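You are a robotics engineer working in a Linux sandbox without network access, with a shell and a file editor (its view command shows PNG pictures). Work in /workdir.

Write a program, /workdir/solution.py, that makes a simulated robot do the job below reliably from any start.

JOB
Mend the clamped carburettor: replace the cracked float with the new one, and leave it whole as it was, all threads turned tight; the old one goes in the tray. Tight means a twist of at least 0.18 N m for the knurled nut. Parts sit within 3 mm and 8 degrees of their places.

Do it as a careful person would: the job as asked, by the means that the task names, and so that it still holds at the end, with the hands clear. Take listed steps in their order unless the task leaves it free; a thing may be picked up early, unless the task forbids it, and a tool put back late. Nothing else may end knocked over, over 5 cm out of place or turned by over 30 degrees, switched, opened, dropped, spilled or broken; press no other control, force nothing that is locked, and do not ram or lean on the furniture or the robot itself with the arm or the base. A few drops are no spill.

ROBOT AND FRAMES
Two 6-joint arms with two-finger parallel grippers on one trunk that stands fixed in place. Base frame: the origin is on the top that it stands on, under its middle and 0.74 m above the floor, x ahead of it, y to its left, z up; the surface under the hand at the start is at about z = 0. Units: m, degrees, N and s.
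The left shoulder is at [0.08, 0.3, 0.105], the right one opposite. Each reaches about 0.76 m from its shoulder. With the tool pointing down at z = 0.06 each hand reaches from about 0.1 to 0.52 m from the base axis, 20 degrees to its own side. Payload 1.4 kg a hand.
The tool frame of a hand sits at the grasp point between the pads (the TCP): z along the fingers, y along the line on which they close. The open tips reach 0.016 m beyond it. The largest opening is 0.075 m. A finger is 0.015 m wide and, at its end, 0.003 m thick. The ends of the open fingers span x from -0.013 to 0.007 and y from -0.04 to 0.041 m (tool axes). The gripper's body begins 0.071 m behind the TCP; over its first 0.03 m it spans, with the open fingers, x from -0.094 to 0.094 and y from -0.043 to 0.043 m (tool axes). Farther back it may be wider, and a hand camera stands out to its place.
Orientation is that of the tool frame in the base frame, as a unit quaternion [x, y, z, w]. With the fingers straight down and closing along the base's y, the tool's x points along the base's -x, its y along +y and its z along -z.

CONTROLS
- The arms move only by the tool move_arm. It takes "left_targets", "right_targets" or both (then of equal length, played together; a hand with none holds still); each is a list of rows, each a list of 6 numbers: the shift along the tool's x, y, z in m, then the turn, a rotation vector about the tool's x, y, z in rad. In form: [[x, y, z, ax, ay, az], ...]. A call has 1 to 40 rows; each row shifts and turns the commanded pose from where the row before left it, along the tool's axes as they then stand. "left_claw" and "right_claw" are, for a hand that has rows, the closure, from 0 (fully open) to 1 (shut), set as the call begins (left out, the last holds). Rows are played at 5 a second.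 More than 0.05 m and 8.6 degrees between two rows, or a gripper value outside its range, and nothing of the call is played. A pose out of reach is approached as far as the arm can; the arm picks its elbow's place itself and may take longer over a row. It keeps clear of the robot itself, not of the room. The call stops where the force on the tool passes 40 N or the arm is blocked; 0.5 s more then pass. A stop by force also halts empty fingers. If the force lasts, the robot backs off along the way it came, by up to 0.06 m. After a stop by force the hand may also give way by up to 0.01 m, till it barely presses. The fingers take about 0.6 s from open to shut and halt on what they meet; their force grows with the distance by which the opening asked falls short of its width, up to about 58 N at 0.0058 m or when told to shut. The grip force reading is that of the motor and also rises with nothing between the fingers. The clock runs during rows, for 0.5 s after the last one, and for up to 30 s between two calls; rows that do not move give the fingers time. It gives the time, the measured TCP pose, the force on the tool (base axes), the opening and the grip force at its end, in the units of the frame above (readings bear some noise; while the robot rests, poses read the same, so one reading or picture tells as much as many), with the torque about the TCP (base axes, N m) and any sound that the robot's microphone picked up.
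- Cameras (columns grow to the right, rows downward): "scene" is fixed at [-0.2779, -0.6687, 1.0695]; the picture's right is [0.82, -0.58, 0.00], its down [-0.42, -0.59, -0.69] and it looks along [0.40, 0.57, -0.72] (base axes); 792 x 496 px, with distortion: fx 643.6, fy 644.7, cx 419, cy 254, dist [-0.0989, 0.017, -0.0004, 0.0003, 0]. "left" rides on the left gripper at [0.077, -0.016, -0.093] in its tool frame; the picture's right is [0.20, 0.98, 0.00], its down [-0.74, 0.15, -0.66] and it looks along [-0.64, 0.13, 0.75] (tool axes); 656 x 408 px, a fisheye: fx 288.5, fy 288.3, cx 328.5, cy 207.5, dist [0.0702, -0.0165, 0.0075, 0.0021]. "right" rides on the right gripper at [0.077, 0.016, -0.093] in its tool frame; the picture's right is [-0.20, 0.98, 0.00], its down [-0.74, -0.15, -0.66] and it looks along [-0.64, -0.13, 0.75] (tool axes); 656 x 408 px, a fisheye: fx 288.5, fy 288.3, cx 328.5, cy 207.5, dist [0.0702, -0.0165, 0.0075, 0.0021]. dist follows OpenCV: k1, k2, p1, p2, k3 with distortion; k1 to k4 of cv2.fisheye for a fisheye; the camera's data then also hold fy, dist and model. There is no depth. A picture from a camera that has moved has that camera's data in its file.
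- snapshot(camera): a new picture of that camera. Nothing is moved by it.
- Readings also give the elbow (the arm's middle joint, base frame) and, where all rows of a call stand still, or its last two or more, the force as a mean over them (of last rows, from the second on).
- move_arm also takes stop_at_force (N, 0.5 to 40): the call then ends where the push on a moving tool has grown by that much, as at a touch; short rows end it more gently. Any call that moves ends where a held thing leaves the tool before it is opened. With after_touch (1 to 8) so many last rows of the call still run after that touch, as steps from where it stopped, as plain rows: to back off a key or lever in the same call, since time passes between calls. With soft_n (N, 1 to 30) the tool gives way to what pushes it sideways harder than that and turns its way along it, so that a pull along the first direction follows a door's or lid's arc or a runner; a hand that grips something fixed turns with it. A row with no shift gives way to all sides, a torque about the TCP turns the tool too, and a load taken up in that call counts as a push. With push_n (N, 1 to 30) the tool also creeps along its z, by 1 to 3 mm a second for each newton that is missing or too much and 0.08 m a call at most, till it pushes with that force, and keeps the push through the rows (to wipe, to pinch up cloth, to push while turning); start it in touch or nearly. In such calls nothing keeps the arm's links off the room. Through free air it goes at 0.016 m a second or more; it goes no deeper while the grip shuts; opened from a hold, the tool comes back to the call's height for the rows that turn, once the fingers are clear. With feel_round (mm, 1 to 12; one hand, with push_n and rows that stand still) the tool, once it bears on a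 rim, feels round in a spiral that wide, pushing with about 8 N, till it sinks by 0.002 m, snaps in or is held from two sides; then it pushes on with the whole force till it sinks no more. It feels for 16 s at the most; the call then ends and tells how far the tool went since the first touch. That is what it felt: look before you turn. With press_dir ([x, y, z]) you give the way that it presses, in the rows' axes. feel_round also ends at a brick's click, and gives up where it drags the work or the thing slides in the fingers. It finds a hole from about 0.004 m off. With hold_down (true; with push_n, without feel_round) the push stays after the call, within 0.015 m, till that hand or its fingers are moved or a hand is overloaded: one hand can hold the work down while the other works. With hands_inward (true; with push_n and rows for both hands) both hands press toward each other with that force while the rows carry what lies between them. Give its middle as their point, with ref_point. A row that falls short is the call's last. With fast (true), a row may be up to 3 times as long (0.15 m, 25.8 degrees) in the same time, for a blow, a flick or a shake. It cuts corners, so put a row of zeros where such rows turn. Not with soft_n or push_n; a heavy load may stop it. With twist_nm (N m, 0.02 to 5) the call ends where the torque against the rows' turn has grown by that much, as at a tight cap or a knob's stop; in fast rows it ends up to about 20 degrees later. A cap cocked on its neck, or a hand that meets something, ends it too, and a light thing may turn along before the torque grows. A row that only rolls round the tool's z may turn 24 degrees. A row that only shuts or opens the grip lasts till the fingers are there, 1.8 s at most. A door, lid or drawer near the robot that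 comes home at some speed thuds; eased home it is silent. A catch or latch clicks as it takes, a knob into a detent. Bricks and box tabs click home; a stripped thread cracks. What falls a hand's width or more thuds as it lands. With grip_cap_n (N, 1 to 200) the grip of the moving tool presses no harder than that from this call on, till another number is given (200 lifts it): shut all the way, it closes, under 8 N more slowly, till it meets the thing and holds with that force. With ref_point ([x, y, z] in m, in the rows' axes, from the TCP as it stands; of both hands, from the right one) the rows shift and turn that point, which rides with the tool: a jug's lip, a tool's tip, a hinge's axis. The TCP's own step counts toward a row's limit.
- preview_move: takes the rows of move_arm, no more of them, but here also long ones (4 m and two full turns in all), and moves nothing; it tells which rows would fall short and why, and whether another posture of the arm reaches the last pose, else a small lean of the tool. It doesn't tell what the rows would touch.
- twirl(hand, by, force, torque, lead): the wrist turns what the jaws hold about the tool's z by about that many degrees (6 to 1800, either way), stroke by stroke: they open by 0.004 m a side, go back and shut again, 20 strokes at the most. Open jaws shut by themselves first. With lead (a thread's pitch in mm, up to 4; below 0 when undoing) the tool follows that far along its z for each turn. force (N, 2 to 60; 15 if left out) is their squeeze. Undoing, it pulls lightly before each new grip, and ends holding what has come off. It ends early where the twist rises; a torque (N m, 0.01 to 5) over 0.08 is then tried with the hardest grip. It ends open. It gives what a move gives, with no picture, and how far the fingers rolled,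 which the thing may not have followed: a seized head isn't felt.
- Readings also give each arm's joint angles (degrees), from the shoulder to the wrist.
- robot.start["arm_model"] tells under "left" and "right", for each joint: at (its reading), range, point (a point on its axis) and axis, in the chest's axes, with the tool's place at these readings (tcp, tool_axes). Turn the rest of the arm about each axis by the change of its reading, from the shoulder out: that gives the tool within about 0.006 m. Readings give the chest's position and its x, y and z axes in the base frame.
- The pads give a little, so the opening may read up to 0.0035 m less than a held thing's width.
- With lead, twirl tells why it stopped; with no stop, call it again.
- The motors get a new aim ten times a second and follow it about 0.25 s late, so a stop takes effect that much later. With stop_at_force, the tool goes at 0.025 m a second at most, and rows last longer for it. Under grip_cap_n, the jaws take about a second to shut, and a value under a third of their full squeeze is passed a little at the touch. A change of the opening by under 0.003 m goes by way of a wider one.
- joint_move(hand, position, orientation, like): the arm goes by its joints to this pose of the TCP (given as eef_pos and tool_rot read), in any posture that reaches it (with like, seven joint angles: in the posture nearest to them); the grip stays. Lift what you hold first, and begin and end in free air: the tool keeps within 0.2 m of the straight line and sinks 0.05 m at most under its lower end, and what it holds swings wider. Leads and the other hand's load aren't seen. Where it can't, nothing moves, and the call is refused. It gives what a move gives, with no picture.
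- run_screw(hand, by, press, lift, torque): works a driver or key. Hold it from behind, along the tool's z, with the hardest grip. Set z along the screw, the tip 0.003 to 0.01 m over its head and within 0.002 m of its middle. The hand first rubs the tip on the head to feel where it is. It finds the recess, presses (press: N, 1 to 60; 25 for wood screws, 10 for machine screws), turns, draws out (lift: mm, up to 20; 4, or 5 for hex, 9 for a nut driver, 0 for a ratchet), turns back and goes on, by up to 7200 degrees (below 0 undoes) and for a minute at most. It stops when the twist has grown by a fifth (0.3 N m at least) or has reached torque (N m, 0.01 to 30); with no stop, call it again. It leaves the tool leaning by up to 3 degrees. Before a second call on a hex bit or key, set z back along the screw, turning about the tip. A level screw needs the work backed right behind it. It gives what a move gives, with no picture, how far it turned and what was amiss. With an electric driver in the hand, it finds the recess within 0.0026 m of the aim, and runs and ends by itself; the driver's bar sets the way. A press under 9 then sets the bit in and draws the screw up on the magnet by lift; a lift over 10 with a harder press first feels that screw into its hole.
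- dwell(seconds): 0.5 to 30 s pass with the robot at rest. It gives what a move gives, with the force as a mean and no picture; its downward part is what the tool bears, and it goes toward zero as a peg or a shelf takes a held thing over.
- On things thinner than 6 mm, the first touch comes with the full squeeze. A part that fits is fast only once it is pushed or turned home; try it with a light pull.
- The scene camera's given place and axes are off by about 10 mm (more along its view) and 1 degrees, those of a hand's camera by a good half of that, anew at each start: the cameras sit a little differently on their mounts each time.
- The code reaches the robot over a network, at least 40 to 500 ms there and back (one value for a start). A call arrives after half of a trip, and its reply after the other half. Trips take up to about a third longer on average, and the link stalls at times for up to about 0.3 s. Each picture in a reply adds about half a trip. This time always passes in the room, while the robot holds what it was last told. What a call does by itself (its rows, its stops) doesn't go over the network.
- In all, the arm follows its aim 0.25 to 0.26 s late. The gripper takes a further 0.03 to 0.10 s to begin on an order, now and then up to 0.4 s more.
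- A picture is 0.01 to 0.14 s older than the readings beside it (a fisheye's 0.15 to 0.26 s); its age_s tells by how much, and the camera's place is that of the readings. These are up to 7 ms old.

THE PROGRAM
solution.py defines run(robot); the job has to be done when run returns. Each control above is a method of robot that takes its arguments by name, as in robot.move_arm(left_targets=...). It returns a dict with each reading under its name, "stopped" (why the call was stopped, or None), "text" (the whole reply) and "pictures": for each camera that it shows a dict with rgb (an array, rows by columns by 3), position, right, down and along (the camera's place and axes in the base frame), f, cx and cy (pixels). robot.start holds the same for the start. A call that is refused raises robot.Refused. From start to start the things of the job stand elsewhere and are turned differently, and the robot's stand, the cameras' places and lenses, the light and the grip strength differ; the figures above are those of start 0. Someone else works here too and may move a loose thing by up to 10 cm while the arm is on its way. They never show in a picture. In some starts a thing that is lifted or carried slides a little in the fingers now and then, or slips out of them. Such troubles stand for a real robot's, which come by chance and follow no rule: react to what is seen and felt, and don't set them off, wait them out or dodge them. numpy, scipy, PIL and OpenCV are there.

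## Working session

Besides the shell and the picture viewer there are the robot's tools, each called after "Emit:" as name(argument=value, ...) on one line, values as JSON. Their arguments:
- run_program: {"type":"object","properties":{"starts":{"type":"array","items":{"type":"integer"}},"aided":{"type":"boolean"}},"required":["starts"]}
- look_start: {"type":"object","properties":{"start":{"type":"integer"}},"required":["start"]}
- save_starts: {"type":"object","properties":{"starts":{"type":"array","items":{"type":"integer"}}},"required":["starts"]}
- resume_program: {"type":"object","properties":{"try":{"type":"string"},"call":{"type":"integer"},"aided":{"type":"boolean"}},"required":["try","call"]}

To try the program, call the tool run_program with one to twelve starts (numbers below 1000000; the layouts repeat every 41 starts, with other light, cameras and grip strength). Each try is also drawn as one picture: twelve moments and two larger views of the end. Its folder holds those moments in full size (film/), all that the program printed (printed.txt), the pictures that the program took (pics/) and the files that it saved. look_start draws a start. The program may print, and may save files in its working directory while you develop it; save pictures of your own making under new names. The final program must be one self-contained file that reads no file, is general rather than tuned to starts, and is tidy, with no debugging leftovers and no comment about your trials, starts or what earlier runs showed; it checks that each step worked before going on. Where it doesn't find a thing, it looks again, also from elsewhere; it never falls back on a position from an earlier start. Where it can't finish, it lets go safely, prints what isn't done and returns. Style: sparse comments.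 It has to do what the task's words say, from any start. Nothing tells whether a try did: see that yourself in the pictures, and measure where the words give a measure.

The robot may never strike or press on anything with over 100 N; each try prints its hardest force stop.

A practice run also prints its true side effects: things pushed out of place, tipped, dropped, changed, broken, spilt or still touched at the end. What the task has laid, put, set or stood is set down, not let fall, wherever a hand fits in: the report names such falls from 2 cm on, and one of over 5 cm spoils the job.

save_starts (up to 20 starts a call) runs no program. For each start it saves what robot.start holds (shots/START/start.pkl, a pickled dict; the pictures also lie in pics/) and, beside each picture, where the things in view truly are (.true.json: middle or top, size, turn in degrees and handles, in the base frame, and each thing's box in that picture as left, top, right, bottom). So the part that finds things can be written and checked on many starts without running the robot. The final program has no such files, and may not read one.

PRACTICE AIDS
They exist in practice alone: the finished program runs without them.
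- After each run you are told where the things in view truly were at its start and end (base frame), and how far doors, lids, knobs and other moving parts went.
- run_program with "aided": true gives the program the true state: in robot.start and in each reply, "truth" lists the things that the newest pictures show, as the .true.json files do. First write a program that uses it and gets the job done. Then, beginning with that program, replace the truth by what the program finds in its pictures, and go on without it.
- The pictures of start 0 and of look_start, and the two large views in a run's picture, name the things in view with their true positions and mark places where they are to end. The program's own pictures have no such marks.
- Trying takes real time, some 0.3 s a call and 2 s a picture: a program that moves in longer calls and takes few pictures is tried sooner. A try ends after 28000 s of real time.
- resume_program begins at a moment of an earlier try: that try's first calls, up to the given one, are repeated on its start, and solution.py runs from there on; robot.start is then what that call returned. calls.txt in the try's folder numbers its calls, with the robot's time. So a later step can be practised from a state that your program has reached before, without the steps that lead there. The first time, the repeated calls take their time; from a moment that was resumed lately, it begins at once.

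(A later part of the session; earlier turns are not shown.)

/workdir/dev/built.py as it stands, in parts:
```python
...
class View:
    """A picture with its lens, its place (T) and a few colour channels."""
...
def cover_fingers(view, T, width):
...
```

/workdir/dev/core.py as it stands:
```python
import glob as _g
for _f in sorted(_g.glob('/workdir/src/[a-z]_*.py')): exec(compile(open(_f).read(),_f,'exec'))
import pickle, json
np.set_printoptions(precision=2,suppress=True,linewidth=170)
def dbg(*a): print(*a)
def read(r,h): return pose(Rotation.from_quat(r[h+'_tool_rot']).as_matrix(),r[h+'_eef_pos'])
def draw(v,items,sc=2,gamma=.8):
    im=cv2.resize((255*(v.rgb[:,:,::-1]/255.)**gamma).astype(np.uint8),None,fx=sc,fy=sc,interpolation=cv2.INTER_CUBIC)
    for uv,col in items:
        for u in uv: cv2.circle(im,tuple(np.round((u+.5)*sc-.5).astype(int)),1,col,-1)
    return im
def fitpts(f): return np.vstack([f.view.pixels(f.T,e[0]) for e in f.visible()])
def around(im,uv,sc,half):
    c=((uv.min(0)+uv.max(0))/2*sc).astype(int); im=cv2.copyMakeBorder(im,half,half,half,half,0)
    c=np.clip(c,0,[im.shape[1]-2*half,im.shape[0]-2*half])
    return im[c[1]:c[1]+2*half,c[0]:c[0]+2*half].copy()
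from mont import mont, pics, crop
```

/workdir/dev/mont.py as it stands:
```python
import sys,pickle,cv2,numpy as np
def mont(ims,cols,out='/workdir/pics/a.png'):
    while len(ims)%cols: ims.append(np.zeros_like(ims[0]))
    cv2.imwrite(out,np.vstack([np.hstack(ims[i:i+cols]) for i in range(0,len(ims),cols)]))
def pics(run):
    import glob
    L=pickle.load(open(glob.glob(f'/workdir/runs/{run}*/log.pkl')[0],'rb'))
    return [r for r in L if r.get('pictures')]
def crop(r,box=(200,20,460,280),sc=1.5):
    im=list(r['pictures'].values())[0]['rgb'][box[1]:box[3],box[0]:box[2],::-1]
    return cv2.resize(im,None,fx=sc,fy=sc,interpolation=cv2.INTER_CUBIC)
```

```bash
cd /workdir; cat runs/012*/printed.txt | cut -c1-230
```

```text
[0 0] camera left 0.98 [ 8.31 -6.51 -9.    2.    5.76  9.36]
[0 0] camera right 0.837 [ 0.72  2.47 -1.72  5.01 -0.81 -7.66]
===== find the carburettor
[0 0] leaflet 0.701 [0.32 0.32] -82.0
[0 0] tray 0.809 [ 0.21 -0.12] plates [(np.float32(0.68), array([0.17, 0.04])), (np.float32(0.54), array([ 0.17, -0.  ])), (np.float32(0.5), array([0.15, 0.05]))]
[1 5] REPLY move_arm None {"left joints allow a turn about the tool's z of": [120.0, -120.0]}
[2 8] REPLY move_arm None {"right joints allow a turn about the tool's z of": [120.0, -120.0]}
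[3 8] REPLY snapshot None {'taken': ''}
[3 8] leaflet 0.697 [0.32 0.32] -82.0
[3 8] tray 0.509 [ 0.25 -0.17] plates [(np.float32(0.62), array([0.16, 0.04])), (np.float32(0.51), array([0.17, 0.07])), (np.float32(0.47), array([0.12, 0.04]))]
[4 16] REPLY move_arm None {"left joints allow a turn about the tool's z of": [120.0, -120.0]}
[5 16] REPLY snapshot None {'taken': ''}
[5 16]   truth new[234, 359, 0] float[172, 30, 66] knurl[172, 30, 99] tray[216, -150, 0]
[5 16] plate 0.724 [0.17 0.02] 82.5
[5 16] carb fit 3 0.9 [0.74 0.86 0.99] 341
[5 16] carb fit 3 0.9 [0.73 0.86 0.99] 342
[5 16] carb [0.17 0.03] 83.951 [-0.    0.2   0.3   1.58 -1.3   0.01]
[5 16] scene error [0. 0.] new float 0.788 [0.23 0.38]
== checkpoint 1 call 5 t 15.5
===== unscrew the nut
[6 22] REPLY move_arm None {"left joints allow a turn about the tool's z of": [30.0, -220.0]}
[7 22] REPLY snapshot None {'taken': ''}
[7 22]   truth new[234, 359, 0] float[172, 30, 66] knurl[172, 30, 99] tray[216, -150, 0]
[7 22] carb fit 3 0.94 [0.96 0.84 1.  ] 416
[7 22] sight left moved [-3.04  1.34 -1.96] offsets [ 0.85 -0.7   1.79  0.55 -0.77  0.55]
[8 24] REPLY move_arm None {"left joints allow a turn about the tool's z of": [30.0, -220.0]}
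[9 26] REPLY move_arm None {"left joints allow a turn about the tool's z of": [30.0, -220.0]}
[10 30] REPLY move_arm None {"left joints allow a turn about the tool's z of": [30.0, -220.0]}
[10 30] shut nut 0.025
[11 38] REPLY move_arm None {"left joints allow a turn about the tool's z of": [220.0, -30.0]}
[11 38] stroke 0 z 121.478 rise -0.229 [ -2.8   0.4 -10.3] [-0.1   0.05 -0.06] [-5.47  1.49]
[12 45] REPLY move_arm None {"left joints allow a turn about the tool's z of": [30.0, -220.0]}
[13 48] REPLY move_arm None {"left joints allow a turn about the tool's z of": [30.0, -220.0]}
[13 48] shut nut 0.025
[14 55] REPLY move_arm None {"left joints allow a turn about the tool's z of": [220.0, -30.0]}
[14 55] stroke 1 z 117.142 rise -1.286 [ -3.1   2.  -11.5] [-0.23  0.03 -0.03] [-4.91  1.67]
[15 62] REPLY move_arm None {"left joints allow a turn about the tool's z of": [30.0, -220.0]}
[16 65] REPLY move_arm None {"left joints allow a turn about the tool's z of": [30.0, -220.0]}
[16 65] shut nut 0.025
[17 72] REPLY move_arm None {"left joints allow a turn about the tool's z of": [220.0, -30.0]}
[17 72] stroke 2 z 118.757 rise -1.075 [-1.8  1.  -9.5] [-0.17  0.01  0.01] [-5.39  1.64]
[18 80] REPLY move_arm None {"left joints allow a turn about the tool's z of": [30.0, -220.0]}
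[19 82] REPLY move_arm None {"left joints allow a turn about the tool's z of": [30.0, -220.0]}
[19 82] shut nut 0.025
[20 90] REPLY move_arm None {"left joints allow a turn about the tool's z of": [220.0, -30.0]}
[20 90] stroke 3 z 122.41 rise -1.077 [ -1.8   0.8 -10.7] [-0.13  0.05 -0.02] [-5.15  1.7 ]
[21 97] REPLY move_arm None {"left joints allow a turn about the tool's z of": [30.0, -220.0]}
[22 100] REPLY move_arm None {"left joints allow a turn about the tool's z of": [30.0, -220.0]}
[22 100] shut nut 0.025
[23 107] REPLY move_arm None {"left joints allow a turn about the tool's z of": [220.0, -30.0]}
[23 107] stroke 4 z 121.112 rise -1.011 [-1.4  0.3 -9.9] [-0.09  0.   -0.06] [-4.66  2.01]
[24 114] REPLY move_arm None {"left joints allow a turn about the tool's z of": [30.0, -220.0]}
[25 117] REPLY move_arm None {"left joints allow a turn about the tool's z of": [30.0, -220.0]}
[25 117] shut nut 0.025
[26 124] REPLY move_arm None {"left joints allow a turn about the tool's z of": [220.0, -30.0]}
[26 124] stroke 5 z 118.9 rise -1.109 [ -2.2   0.9 -10.5] [-0.16  0.02 -0.04] [-5.28  1.87]
[27 132] REPLY move_arm None {"left joints allow a turn about the tool's z of": [30.0, -220.0]}
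[28 134] REPLY move_arm None {"left joints allow a turn about the tool's z of": [30.0, -220.0]}
[28 134] shut nut 0.025
[29 142] REPLY move_arm None {"left joints allow a turn about the tool's z of": [220.0, -30.0]}
[29 142] stroke 6 z 120.957 rise -1.252 [ -2.2   1.  -10.1] [-0.13 -0.01 -0.01] [-4.66  1.83]
[30 149] REPLY move_arm None {"left joints allow a turn about the tool's z of": [30.0, -220.0]}
[31 152] REPLY move_arm None {"left joints allow a turn about the tool's z of": [30.0, -220.0]}
[31 152] shut nut 0.026
[32 159] REPLY move_arm None {"left joints allow a turn about the tool's z of": [220.0, -30.0]}
[32 159] stroke 7 z 122.952 rise -1.304 [-1.8  1.9 -8.9] [-0.1   0.   -0.02] [-4.73  1.81]
[33 166] REPLY move_arm None {"left joints allow a turn about the tool's z of": [30.0, -220.0]}
[34 169] REPLY move_arm None {"left joints allow a turn about the tool's z of": [30.0, -220.0]}
[34 169] shut nut 0.025
[35 176] REPLY move_arm None {"left joints allow a turn about the tool's z of": [220.0, -30.0]}
[35 176] stroke 8 z 122.67 rise -1.263 [ -1.3   1.  -10.1] [-0.13 -0.01 -0.09] [-4.03  2.11]
[36 184] REPLY move_arm None {"left joints allow a turn about the tool's z of": [30.0, -220.0]}
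[37 186] REPLY move_arm None {"left joints allow a turn about the tool's z of": [30.0, -220.0]}
[37 186] shut nut 0.025
[38 194] REPLY move_arm None {"left joints allow a turn about the tool's z of": [220.0, -30.0]}
[38 194] stroke 9 z 122.49 rise -1.284 [-0.1  3.3 -8.9] [-0.18 -0.05 -0.04] [-4.02  2.03]
[39 202] REPLY move_arm None {"left joints allow a turn about the tool's z of": [30.0, -220.0]}
[40 205] REPLY move_arm None {"left joints allow a turn about the tool's z of": [30.0, -220.0]}
[40 205] shut nut 0.025
[41 212] REPLY move_arm None {"left joints allow a turn about the tool's z of": [220.0, -30.0]}
[41 212] stroke 10 z 122.8 rise -1.685 [-0.6  1.2 -8. ] [-0.14 -0.05 -0.06] [-3.34  2.  ]
[42 219] REPLY move_arm None {"left joints allow a turn about the tool's z of": [30.0, -210.0]}
[43 222] REPLY move_arm None {"left joints allow a turn about the tool's z of": [30.0, -210.0]}
[43 222] shut nut 0.025
[44 230] REPLY move_arm None {"left joints allow a turn about the tool's z of": [220.0, -30.0]}
[44 230] stroke 11 z 123.028 rise 4.167 [-0.6  1.1 -1.7] [-0.04 -0.02 -0.02] [-3.09  1.4 ]
[45 237] REPLY move_arm None {"left joints allow a turn about the tool's z of": [30.0, -210.0]}
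[46 240] REPLY move_arm None {"left joints allow a turn about the tool's z of": [30.0, -210.0]}
[46 240] shut nut 0.025
[47 247] REPLY move_arm None {"left joints allow a turn about the tool's z of": [220.0, -30.0]}
[47 247] stroke 12 z 123.232 rise 4.337 [ 0.5 -0.6 -0.3] [ 0.   -0.05 -0.04] [-4.15 -0.43]
[48 255] REPLY move_arm None {"left joints allow a turn about the tool's z of": [30.0, -210.0]}
[49 258] REPLY move_arm None {"left joints allow a turn about the tool's z of": [30.0, -210.0]}
[49 258] shut nut 0.026
[50 264] REPLY move_arm stopped in row 28 (left hand): the held thing left the tool; the commanded pose is now the measured one {"left joints allow a turn about the tool's z of": [210.0, -40.0]}
[50 264] stroke 13 z 123.123 rise -3.356 [-0.8  1.2 -1. ] [0.12 0.07 0.03] [12.02  7.09]
[51 271] REPLY move_arm None {"left joints allow a turn about the tool's z of": [20.0, -220.0]}
[52 274] REPLY move_arm None {"left joints allow a turn about the tool's z of": [20.0, -220.0]}
[52 274] shut nut 0.025
[53 281] REPLY move_arm None {"left joints allow a turn about the tool's z of": [210.0, -30.0]}
[53 281] stroke 14 z 126.613 rise 8.016 [ 0.1 -0.6 -0.8] [-0.05 -0.01 -0.02] [-2.  -2.1]
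[54 283] REPLY move_arm None {"left joints allow a turn about the tool's z of": [210.0, -30.0]}
[55 283] REPLY snapshot None {'taken': ''}
[55 283]   truth new[234, 359, 0] float[172, 30, 66] knurl[175, 26, 122] tray[216, -150, 0]
[55 283] grip nut [1.] [ 0.29 -0.04 23.08] [-0.29 -0.04 -2.47 -0.06  4.69 -0.  ]
[55 283] carb fit 2 0.93 [0.67 0.88 0.99] 307
[55 283] sight left moved [ 4.78 -1.06  1.64] offsets [-0.31 -0.19  1.    0.58 -1.6  -0.65]
[55 283] park nut [0.24 0.16] -37.86
[56 285] REPLY move_arm None {"left joints allow a turn about the tool's z of": [210.0, -30.0]}
[58 292] REPLY move_arm None {"left joints allow a turn about the tool's z of": [120.0, -120.0]}
[59 292] REPLY snapshot None {'taken': ''}
[59 292]   truth new[234, 359, 0] float[172, 30, 66] knurl[242, 159, 131]T2 tray[216, -150, 0]
[59 292] grip nut [0.96] [ 0.6  -0.1  22.43] [-0.32 -0.06  0.66 -0.09 -2.68 -0.  ]
[60 296] REPLY move_arm None {"left joints allow a turn about the tool's z of": [120.0, -120.0]}
[60 296] lower -0.005 height -1.889 [ 0.  -0.9  3.7]
[61 298] REPLY move_arm None {"left joints allow a turn about the tool's z of": [120.0, -120.0]}
[61 298] lower -0.013 height -2.894 [ 0.6 -1.6  9.5]
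[62 299] REPLY move_arm None {"left joints allow a turn about the tool's z of": [120.0, -120.0]}
[63 301] REPLY move_arm None {"left joints allow a turn about the tool's z of": [120.0, -120.0]}
== checkpoint 2 call 63 t 300.6
===== lift off the cup
[64 305] REPLY move_arm None {"left joints allow a turn about the tool's z of": [120.0, -120.0]}
[65 305] REPLY snapshot None {'taken': ''}
[65 305]   truth new[234, 359, 0] float[172, 30, 66] knurl[245, 158, 0] tray[216, -150, 0]
[65 305] carb fit 2 0.95 [0.97 0.89 1.  ] 352
[65 305] sight left moved [-2.56  0.5   0.28] offsets [ 0.18  0.08  0.7   1.22 -1.37 -0.09]
[66 308] REPLY move_arm None {"left joints allow a turn about the tool's z of": [120.0, -120.0]}
[66 308] grasp cup miss [-1.32  0.88  2.3 ]
[67 312] REPLY move_arm None {"left joints allow a turn about the tool's z of": [120.0, -120.0]}
[67 312] shut cup 0.051
[68 315] REPLY move_arm None {"left joints allow a turn about the tool's z of": [120.0, -120.0]}
[69 315] REPLY snapshot None {'taken': ''}
[69 315]   truth new[234, 359, 0] float[172, 29, 115] knurl[245, 158, 0] crack[172, 30, 66] tray[216, -150, 0]
[69 315] grip cup [0.76 0.9 ] [-2.77  0.03 27.72] [ 1.82  0.03 -1.41 -2.29 -0.42 -0.  ]
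[69 315] carb fit 1 1.0 [0.   1.   0.99] 239
[69 315] sight left moved [ 0.81  0.12 -1.36] offsets [ 0.08 -0.28  1.4   0.49 -1.29 -0.22]
[69 315] park cup [0.24 0.26] -12.522
[70 320] REPLY move_arm None {"left joints allow a turn about the tool's z of": [130.0, -130.0]}
[71 320] REPLY snapshot None {'taken': ''}
[71 320]   truth new[234, 359, 0] float[252, 260, 131] knurl[245, 158, 0] crack[172, 30, 66] tray[216, -150, 0]
[71 320] grip cup [0.84 0.88] [-4.5   0.55 29.01] [  1.73   0.52  -1.29   2.73 -15.1    0.  ]
[72 325] REPLY move_arm None {"left joints allow a turn about the tool's z of": [130.0, -130.0]}
[72 325] lower -0.005 height -3.798 [-0.4 -0.4  0. ]
[73 327] REPLY move_arm None {"left joints allow a turn about the tool's z of": [130.0, -130.0]}
[73 327] lower -0.013 height -7.243 [ 2.3 -0.8  5.9]
[74 328] REPLY move_arm None {"left joints allow a turn about the tool's z of": [130.0, -120.0]}
[75 329] REPLY move_arm None {"left joints allow a turn about the tool's z of": [130.0, -120.0]}
== checkpoint 3 call 75 t 329.3
===== put the cracked float in the tray
[76 334] REPLY move_arm None {"left joints allow a turn about the tool's z of": [130.0, -130.0]}
[77 340] REPLY move_arm None {"right joints allow a turn about the tool's z of": [120.0, -120.0]}
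[78 340] REPLY snapshot None {'taken': ''}
[78 340]   truth new[234, 359, 0] float[247, 261, 0] knurl[245, 158, 0] crack[172, 30, 66] tray[216, -150, 0]
[78 340] plate 0.845 [0.17 0.06] 90.0
[78 340] carb fit 1 0.97 [0.83 0.97 0.99] 294
[78 340] carb fit 1 0.97 [0.83 0.97 0.99] 294
[78 340] sight right moved [ -1.7  -10.81  -1.05] offsets [-0.61  1.13 -0.66  3.36  0.34  3.8 ]
[79 344] REPLY move_arm None {"right joints allow a turn about the tool's z of": [120.0, -120.0]}
[79 344] grasp cracked float miss [-1.64 -1.63 -4.39]
[80 347] REPLY move_arm None {"right joints allow a turn about the tool's z of": [120.0, -120.0]}
[80 347] shut cracked float 0.053
[81 348] REPLY move_arm None {"right joints allow a turn about the tool's z of": [120.0, -120.0]}
[82 350] REPLY move_arm None {"right joints allow a turn about the tool's z of": [120.0, -120.0]}
Trying again: the fingers missed the cracked float.
[83 353] REPLY move_arm None {"right joints allow a turn about the tool's z of": [120.0, -120.0]}
[84 353] REPLY snapshot None {'taken': ''}
[84 353]   truth new[234, 359, 0] float[247, 261, 0] knurl[245, 158, 0] crack[172, 30, 66] tray[216, -150, 0]
[84 353] carb fit 1 0.98 [0.88 1.   0.99] 308
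[84 353] sight right moved [ 1.81 -1.33 -0.07] offsets [-0.85  1.08 -0.55  3.43  0.58  3.82]
[85 356] REPLY move_arm None {"right joints allow a turn about the tool's z of": [120.0, -120.0]}
[85 356] grasp cracked float miss [-0.09 -1.14 -4.12]
[86 359] REPLY move_arm None {"right joints allow a turn about the tool's z of": [120.0, -120.0]}
[86 359] shut cracked float 0.052
[87 360] REPLY move_arm None {"right joints allow a turn about the tool's z of": [120.0, -120.0]}
[88 362] REPLY move_arm None {"right joints allow a turn about the tool's z of": [120.0, -120.0]}
Trying again: the fingers missed the cracked float.
[89 365] REPLY move_arm None {"right joints allow a turn about the tool's z of": [120.0, -120.0]}
[90 365] REPLY snapshot None {'taken': ''}
[90 365]   truth new[234, 359, 0] float[247, 261, 0] knurl[245, 158, 0] crack[172, 30, 66] tray[216, -150, 0]
[90 365] carb fit 1 0.96 [0.79 1.   0.99] 301
[90 365] sight right moved [ 0.06 -0.13 -0.13] offsets [-0.83  0.89 -0.26  3.2   0.67  3.83]
[91 368] REPLY move_arm None {"right joints allow a turn about the tool's z of": [120.0, -120.0]}
[91 368] grasp cracked float miss [-0.82 -0.07 -2.73]
[92 371] REPLY move_arm None {"right joints allow a turn about the tool's z of": [120.0, -120.0]}
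[92 371] shut cracked float 0.04
[93 375] REPLY move_arm None {"right joints allow a turn about the tool's z of": [120.0, -120.0]}
[94 375] REPLY snapshot None {'taken': ''}
[94 375]   truth new[234, 359, 0] float[247, 261, 0] knurl[245, 158, 0] crack[172, 30, 118] tray[216, -150, 0]
[94 375] grip cracked float [0.99 0.36] [-3.53 -0.49 21.92] [  2.98  -0.49  -3.66   4.04 -15.88  -0.  ]
[94 375] carb fit 0 0.99 [0.92 1.   0.99] 295
[94 375] sight right moved [ 0.36 -0.34  0.2 ] offsets [-0.89  1.01 -0.45  3.42  0.65  3.71]
[95 379] REPLY move_arm None {"right joints allow a turn about the tool's z of": [130.0, -120.0]}
[96 379] REPLY snapshot None {'taken': ''}
[96 379]   truth new[234, 359, 0] float[247, 261, 0] knurl[245, 158, 0] crack[276, -156, 130] tray[216, -150, 0]
[96 379] grip cracked float [0.95 0.44] [-3.51 -0.47 21.9 ] [-0.02  0.02  0.02  3.37 -0.12  0.  ]
[96 379] tray 0.659 0.831 136 [ 208.5  -151.91   -2.31]
[97 382] REPLY move_arm None {"right joints allow a turn about the tool's z of": [130.0, -120.0]}
[98 382] REPLY snapshot None {'taken': ''}
[98 382]   truth new[234, 359, 0] float[247, 261, 0] knurl[245, 158, 0] crack[217, -152, 70] tray[216, -150, 0]
[98 382] grip cracked float [0.93 0.48] [-3.39 -0.54 21.77] [-0.12 -0.06  0.13  2.1   1.92  0.  ]
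[98 382] tray 0.708 0.853 184 [ 208.43 -150.51   -2.4 ]
[99 386] REPLY move_arm None {"right joints allow a turn about the tool's z of": [130.0, -120.0]}
[99 386] lower -0.005 height -3.538 [1.1 0.4 2.8]
[100 388] REPLY move_arm None {"right joints allow a turn about the tool's z of": [130.0, -120.0]}
[100 388] lower -0.013 height -4.042 [0.6 1.3 9.4]
[101 390] REPLY move_arm None {"right joints allow a turn about the tool's z of": [130.0, -120.0]}
[102 391] REPLY move_arm None {"right joints allow a turn about the tool's z of": [130.0, -120.0]}
[103 393] REPLY move_arm None {"right joints allow a turn about the tool's z of": [130.0, -120.0]}
[104 393] REPLY snapshot None {'taken': ''}
[104 393]   truth new[234, 359, 0] float[247, 261, 0] knurl[245, 158, 0] crack[214, -150, 4] tray[216, -150, 0]
== checkpoint 4 call 104 t 393.3
===== fit the new float
[105 399] REPLY move_arm None {"right joints allow a turn about the tool's z of": [130.0, -120.0]}
[106 402] REPLY move_arm None {"left joints allow a turn about the tool's z of": [130.0, -120.0]}
[107 402] REPLY snapshot None {'taken': ''}
[107 402]   truth new[234, 359, 0] float[247, 261, 0] knurl[245, 158, 0] crack[214, -150, 4] tray[216, -150, 0]
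[107 402] spot new float 0.94 [0.81 0.93] 127 [223.86 357.74  -8.93]
[108 406] REPLY move_arm None {"left joints allow a turn about the tool's z of": [130.0, -130.0]}
[109 406] REPLY snapshot None {'taken': ''}
[109 406]   truth new[234, 359, 0] float[247, 261, 0] knurl[245, 158, 0] crack[214, -150, 4] tray[216, -150, 0]
[109 406] spot new float 1.0 [0.86 0.39] 183 [224.65 357.11  -6.59]
[110 409] REPLY move_arm None {"left joints allow a turn about the tool's z of": [130.0, -130.0]}
[110 409] grasp new float miss [ 0.22 -0.37  1.29]
[111 412] REPLY move_arm None {"left joints allow a turn about the tool's z of": [130.0, -130.0]}
[111 412] shut new float 0.039
[112 419] REPLY move_arm None {"left joints allow a turn about the tool's z of": [120.0, -120.0]}
[113 419] REPLY snapshot None {'taken': ''}
[113 419]   truth new[166, 30, 127] float[247, 261, 0] knurl[245, 158, 0] crack[214, -150, 4] tray[216, -150, 0]
[113 419] grip new float [0.89 0.41] [-0.4   0.2  21.82] [ 0.33  0.2   0.46 -0.77  3.54 -0.  ]
[113 419] carb fit 0 0.99 [0.88 1.   1.  ] 286
[113 419] sight left moved [-1.6   0.13  0.91] offsets [ 0.3  -0.39  1.33  0.69 -1.36 -0.02]
[114 422] REPLY move_arm None {"left joints allow a turn about the tool's z of": [120.0, -120.0]}
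[114 422] align [-0.68 -1.86] 3.738
[115 424] REPLY move_arm None {"left joints allow a turn about the tool's z of": [120.0, -120.0]}
[115 424] align [-1.83  1.22] -0.484
[116 427] REPLY move_arm None {"left joints allow a turn about the tool's z of": [120.0, -120.0]}
[116 427] align [ 0.46 -1.63] 1.322
[117 429] REPLY move_arm None {"left joints allow a turn about the tool's z of": [120.0, -120.0]}
[117 429] align [-0.69  1.35] -0.985
[118 431] REPLY move_arm None {"left joints allow a turn about the tool's z of": [120.0, -120.0]}
[118 431] entry [ 1.12 -1.33 97.93] [-0.9  0.6  0.1]
[119 435] REPLY move_arm None {"left joints allow a turn about the tool's z of": [120.0, -120.0]}
[119 435] seat [-0.76 -1.8  63.35] [0.4 0.5 1. ]
[120 436] REPLY move_arm None {"left joints allow a turn about the tool's z of": [120.0, -120.0]}
[121 437] REPLY move_arm None {"left joints allow a turn about the tool's z of": [120.0, -120.0]}
[122 439] REPLY move_arm None {"left joints allow a turn about the tool's z of": [120.0, -120.0]}
[123 439] REPLY snapshot None {'taken': ''}
[123 439]   truth new[173, 31, 66] float[247, 261, 0] knurl[245, 158, 0] crack[214, -150, 4] tray[216, -150, 0]
[123 439] carb fit 1 0.98 [0.93 1.   0.99] 303
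[123 439] sight left moved [ 1.52 -0.25 -0.39] offsets [ 0.07 -0.21  1.19  0.66 -1.29  0.03]
== checkpoint 5 call 123 t 439.2
===== fit the cup
[124 444] REPLY move_arm None {"left joints allow a turn about the tool's z of": [130.0, -130.0]}
[125 444] REPLY snapshot None {'taken': ''}
[125 444]   truth new[173, 31, 66] float[247, 261, 0] knurl[245, 158, 0] crack[214, -150, 4] tray[216, -150, 0]
[125 444] spot cup 1.0 [0.98 1.  ] 143 [238.03 261.81  -4.95]
[126 447] REPLY move_arm None {"left joints allow a turn about the tool's z of": [130.0, -130.0]}
[127 447] REPLY snapshot None {'taken': ''}
[127 447]   truth new[173, 31, 66] float[247, 261, 0] knurl[245, 158, 0] crack[214, -150, 4] tray[216, -150, 0]
[127 447] spot cup 1.0 [0.99 1.  ] 196 [239.14 260.6   -5.42]
[128 451] REPLY move_arm None {"left joints allow a turn about the tool's z of": [130.0, -130.0]}
[128 451] grasp cup miss [-0.99 -0.4  -0.33]
[129 454] REPLY move_arm None {"left joints allow a turn about the tool's z of": [130.0, -130.0]}
[129 454] shut cup 0.051
[130 459] REPLY move_arm None {"left joints allow a turn about the tool's z of": [120.0, -120.0]}
[131 459] REPLY snapshot None {'taken': ''}
[131 459]   truth new[173, 31, 66] float[170, 30, 123] knurl[245, 158, 0] crack[214, -150, 4] tray[216, -150, 0]
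[131 459] grip cup [0.83 1.  ] [-0.75  0.21 23.52] [-0.12  0.21  0.25  1.29  5.8   0.  ]
[131 459] carb fit 1 1.0 [0. 1. 1.] 236
[131 459] sight left moved [-0.91  0.42  0.14] offsets [ 0.24 -0.37  1.36  0.65 -1.25 -0.05]
[132 462] REPLY move_arm None {"left joints allow a turn about the tool's z of": [120.0, -120.0]}
[133 462] REPLY snapshot None {'taken': ''}
[133 462]   truth new[173, 31, 66] float[170, 30, 94] knurl[245, 158, 0] crack[214, -150, 4] tray[216, -150, 0]
[133 462] grip cup [0.76 0.96] [-0.74  0.13 23.49] [-0.01 -0.07  0.02 -0.16 -0.03 -0.  ]
[133 462] carb fit 1 1.0 [0. 1. 1.] 253
[133 462] sight left moved [ 0.28 -0.03 -0.28] offsets [ 0.18 -0.17  1.21  0.79 -1.31 -0.19]
[134 465] REPLY move_arm None {"left joints allow a turn about the tool's z of": [120.0, -120.0]}
[134 465] align [-1.4  -0.98] -2.417
[135 468] REPLY move_arm None {"left joints allow a turn about the tool's z of": [120.0, -120.0]}
[135 468] align [-0.38 -0.19] -1.026
[136 470] REPLY move_arm None {"left joints allow a turn about the tool's z of": [120.0, -120.0]}
[136 470] entry [-0.38 -1.5  65.03] [ 0.5  1.1 -0.7]
[137 472] REPLY move_arm None {"left joints allow a turn about the tool's z of": [120.0, -120.0]}
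[137 472] seat [-0.81 -2.11 63.64] [0.5 0.  3.3]
[138 473] REPLY move_arm None {"left joints allow a turn about the tool's z of": [120.0, -120.0]}
[139 474] REPLY move_arm None {"left joints allow a turn about the tool's z of": [120.0, -120.0]}
[140 476] REPLY move_arm None {"left joints allow a turn about the tool's z of": [120.0, -120.0]}
[141 476] REPLY snapshot None {'taken': ''}
[141 476]   truth new[172, 31, 66] float[172, 30, 66] knurl[245, 158, 0] crack[214, -150, 4] tray[216, -150, 0]
[141 476] carb fit 2 0.96 [0.88 0.94 1.  ] 355
[141 476] sight left moved [ 1.11 -0.39  0.18] offsets [-0.08 -0.12  1.08  0.73 -1.47 -0.17]
== checkpoint 6 call 141 t 476.3
===== fetch the nut
[142 480] REPLY move_arm None {"left joints allow a turn about the tool's z of": [120.0, -120.0]}
[143 480] REPLY snapshot None {'taken': ''}
[143 480]   truth new[172, 31, 66] float[172, 30, 66] knurl[245, 158, 0] crack[214, -150, 4] tray[216, -150, 0]
[143 480] spot nut 0.89 [0.64] 53 [239.33 158.41  -4.17]
[144 484] REPLY move_arm None {"left joints allow a turn about the tool's z of": [120.0, -120.0]}
[145 484] REPLY snapshot None {'taken': ''}
[145 484]   truth new[172, 31, 66] float[172, 30, 66] knurl[245, 158, 0] crack[214, -150, 4] tray[216, -150, 0]
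[145 484] spot nut 0.91 [0.94] 83 [237.01 158.12  -1.88]
[146 487] REPLY move_arm None {"left joints allow a turn about the tool's z of": [120.0, -120.0]}
[146 487] grasp nut miss [-1.2  -2.19  0.92]
[147 490] REPLY move_arm None {"left joints allow a turn about the tool's z of": [120.0, -120.0]}
[147 490] shut nut 0.025
== checkpoint 7 call 147 t 490.3
FINISHED
real 667.3717391490936 robot 490.3
```

```bash
cd /workdir; sed -n 43,45p runs/012*/calls.txt | cut -c1-1500; cat >> dev/core.py <<'E'
def dbg_view(*a): pass
def load(run):
    out=[]
    for f in sorted(_g.glob(f'/workdir/runs/{run}*/log.pkl')):
        for e in pickle.load(open(f,'rb')):
            if 'picture' in e: e['run']=f.split('/')[-2]; out.append(e)
    return out
def view_of(e):
    v=View(dict(e['picture'],rgb=cv2.imdecode(e['picture']['rgb'],1)))
    if e['kind']=='hand': v.T=e['tool']@e['camera']; cover_fingers(v,inv(e['camera']),e['width'])
    return v
E
cd dev; python - <<'E'
from core import *
L=[e for e in load('012') if e['kind']=='hand']
ims=[]
for e in L:
    im=view_of(e).rgb[:,:,::-1].astype(np.uint8)[:300,128:528].copy(); cv2.putText(im,'%d %s'%(e['n'],e['caller']),(5,15),0,.5,(0,255,0),1); ims.append(im)
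mont(ims,5)
E
```

```text
43 222.1 s move_arm
44 229.6 s move_arm
45 237.0 s move_arm
```

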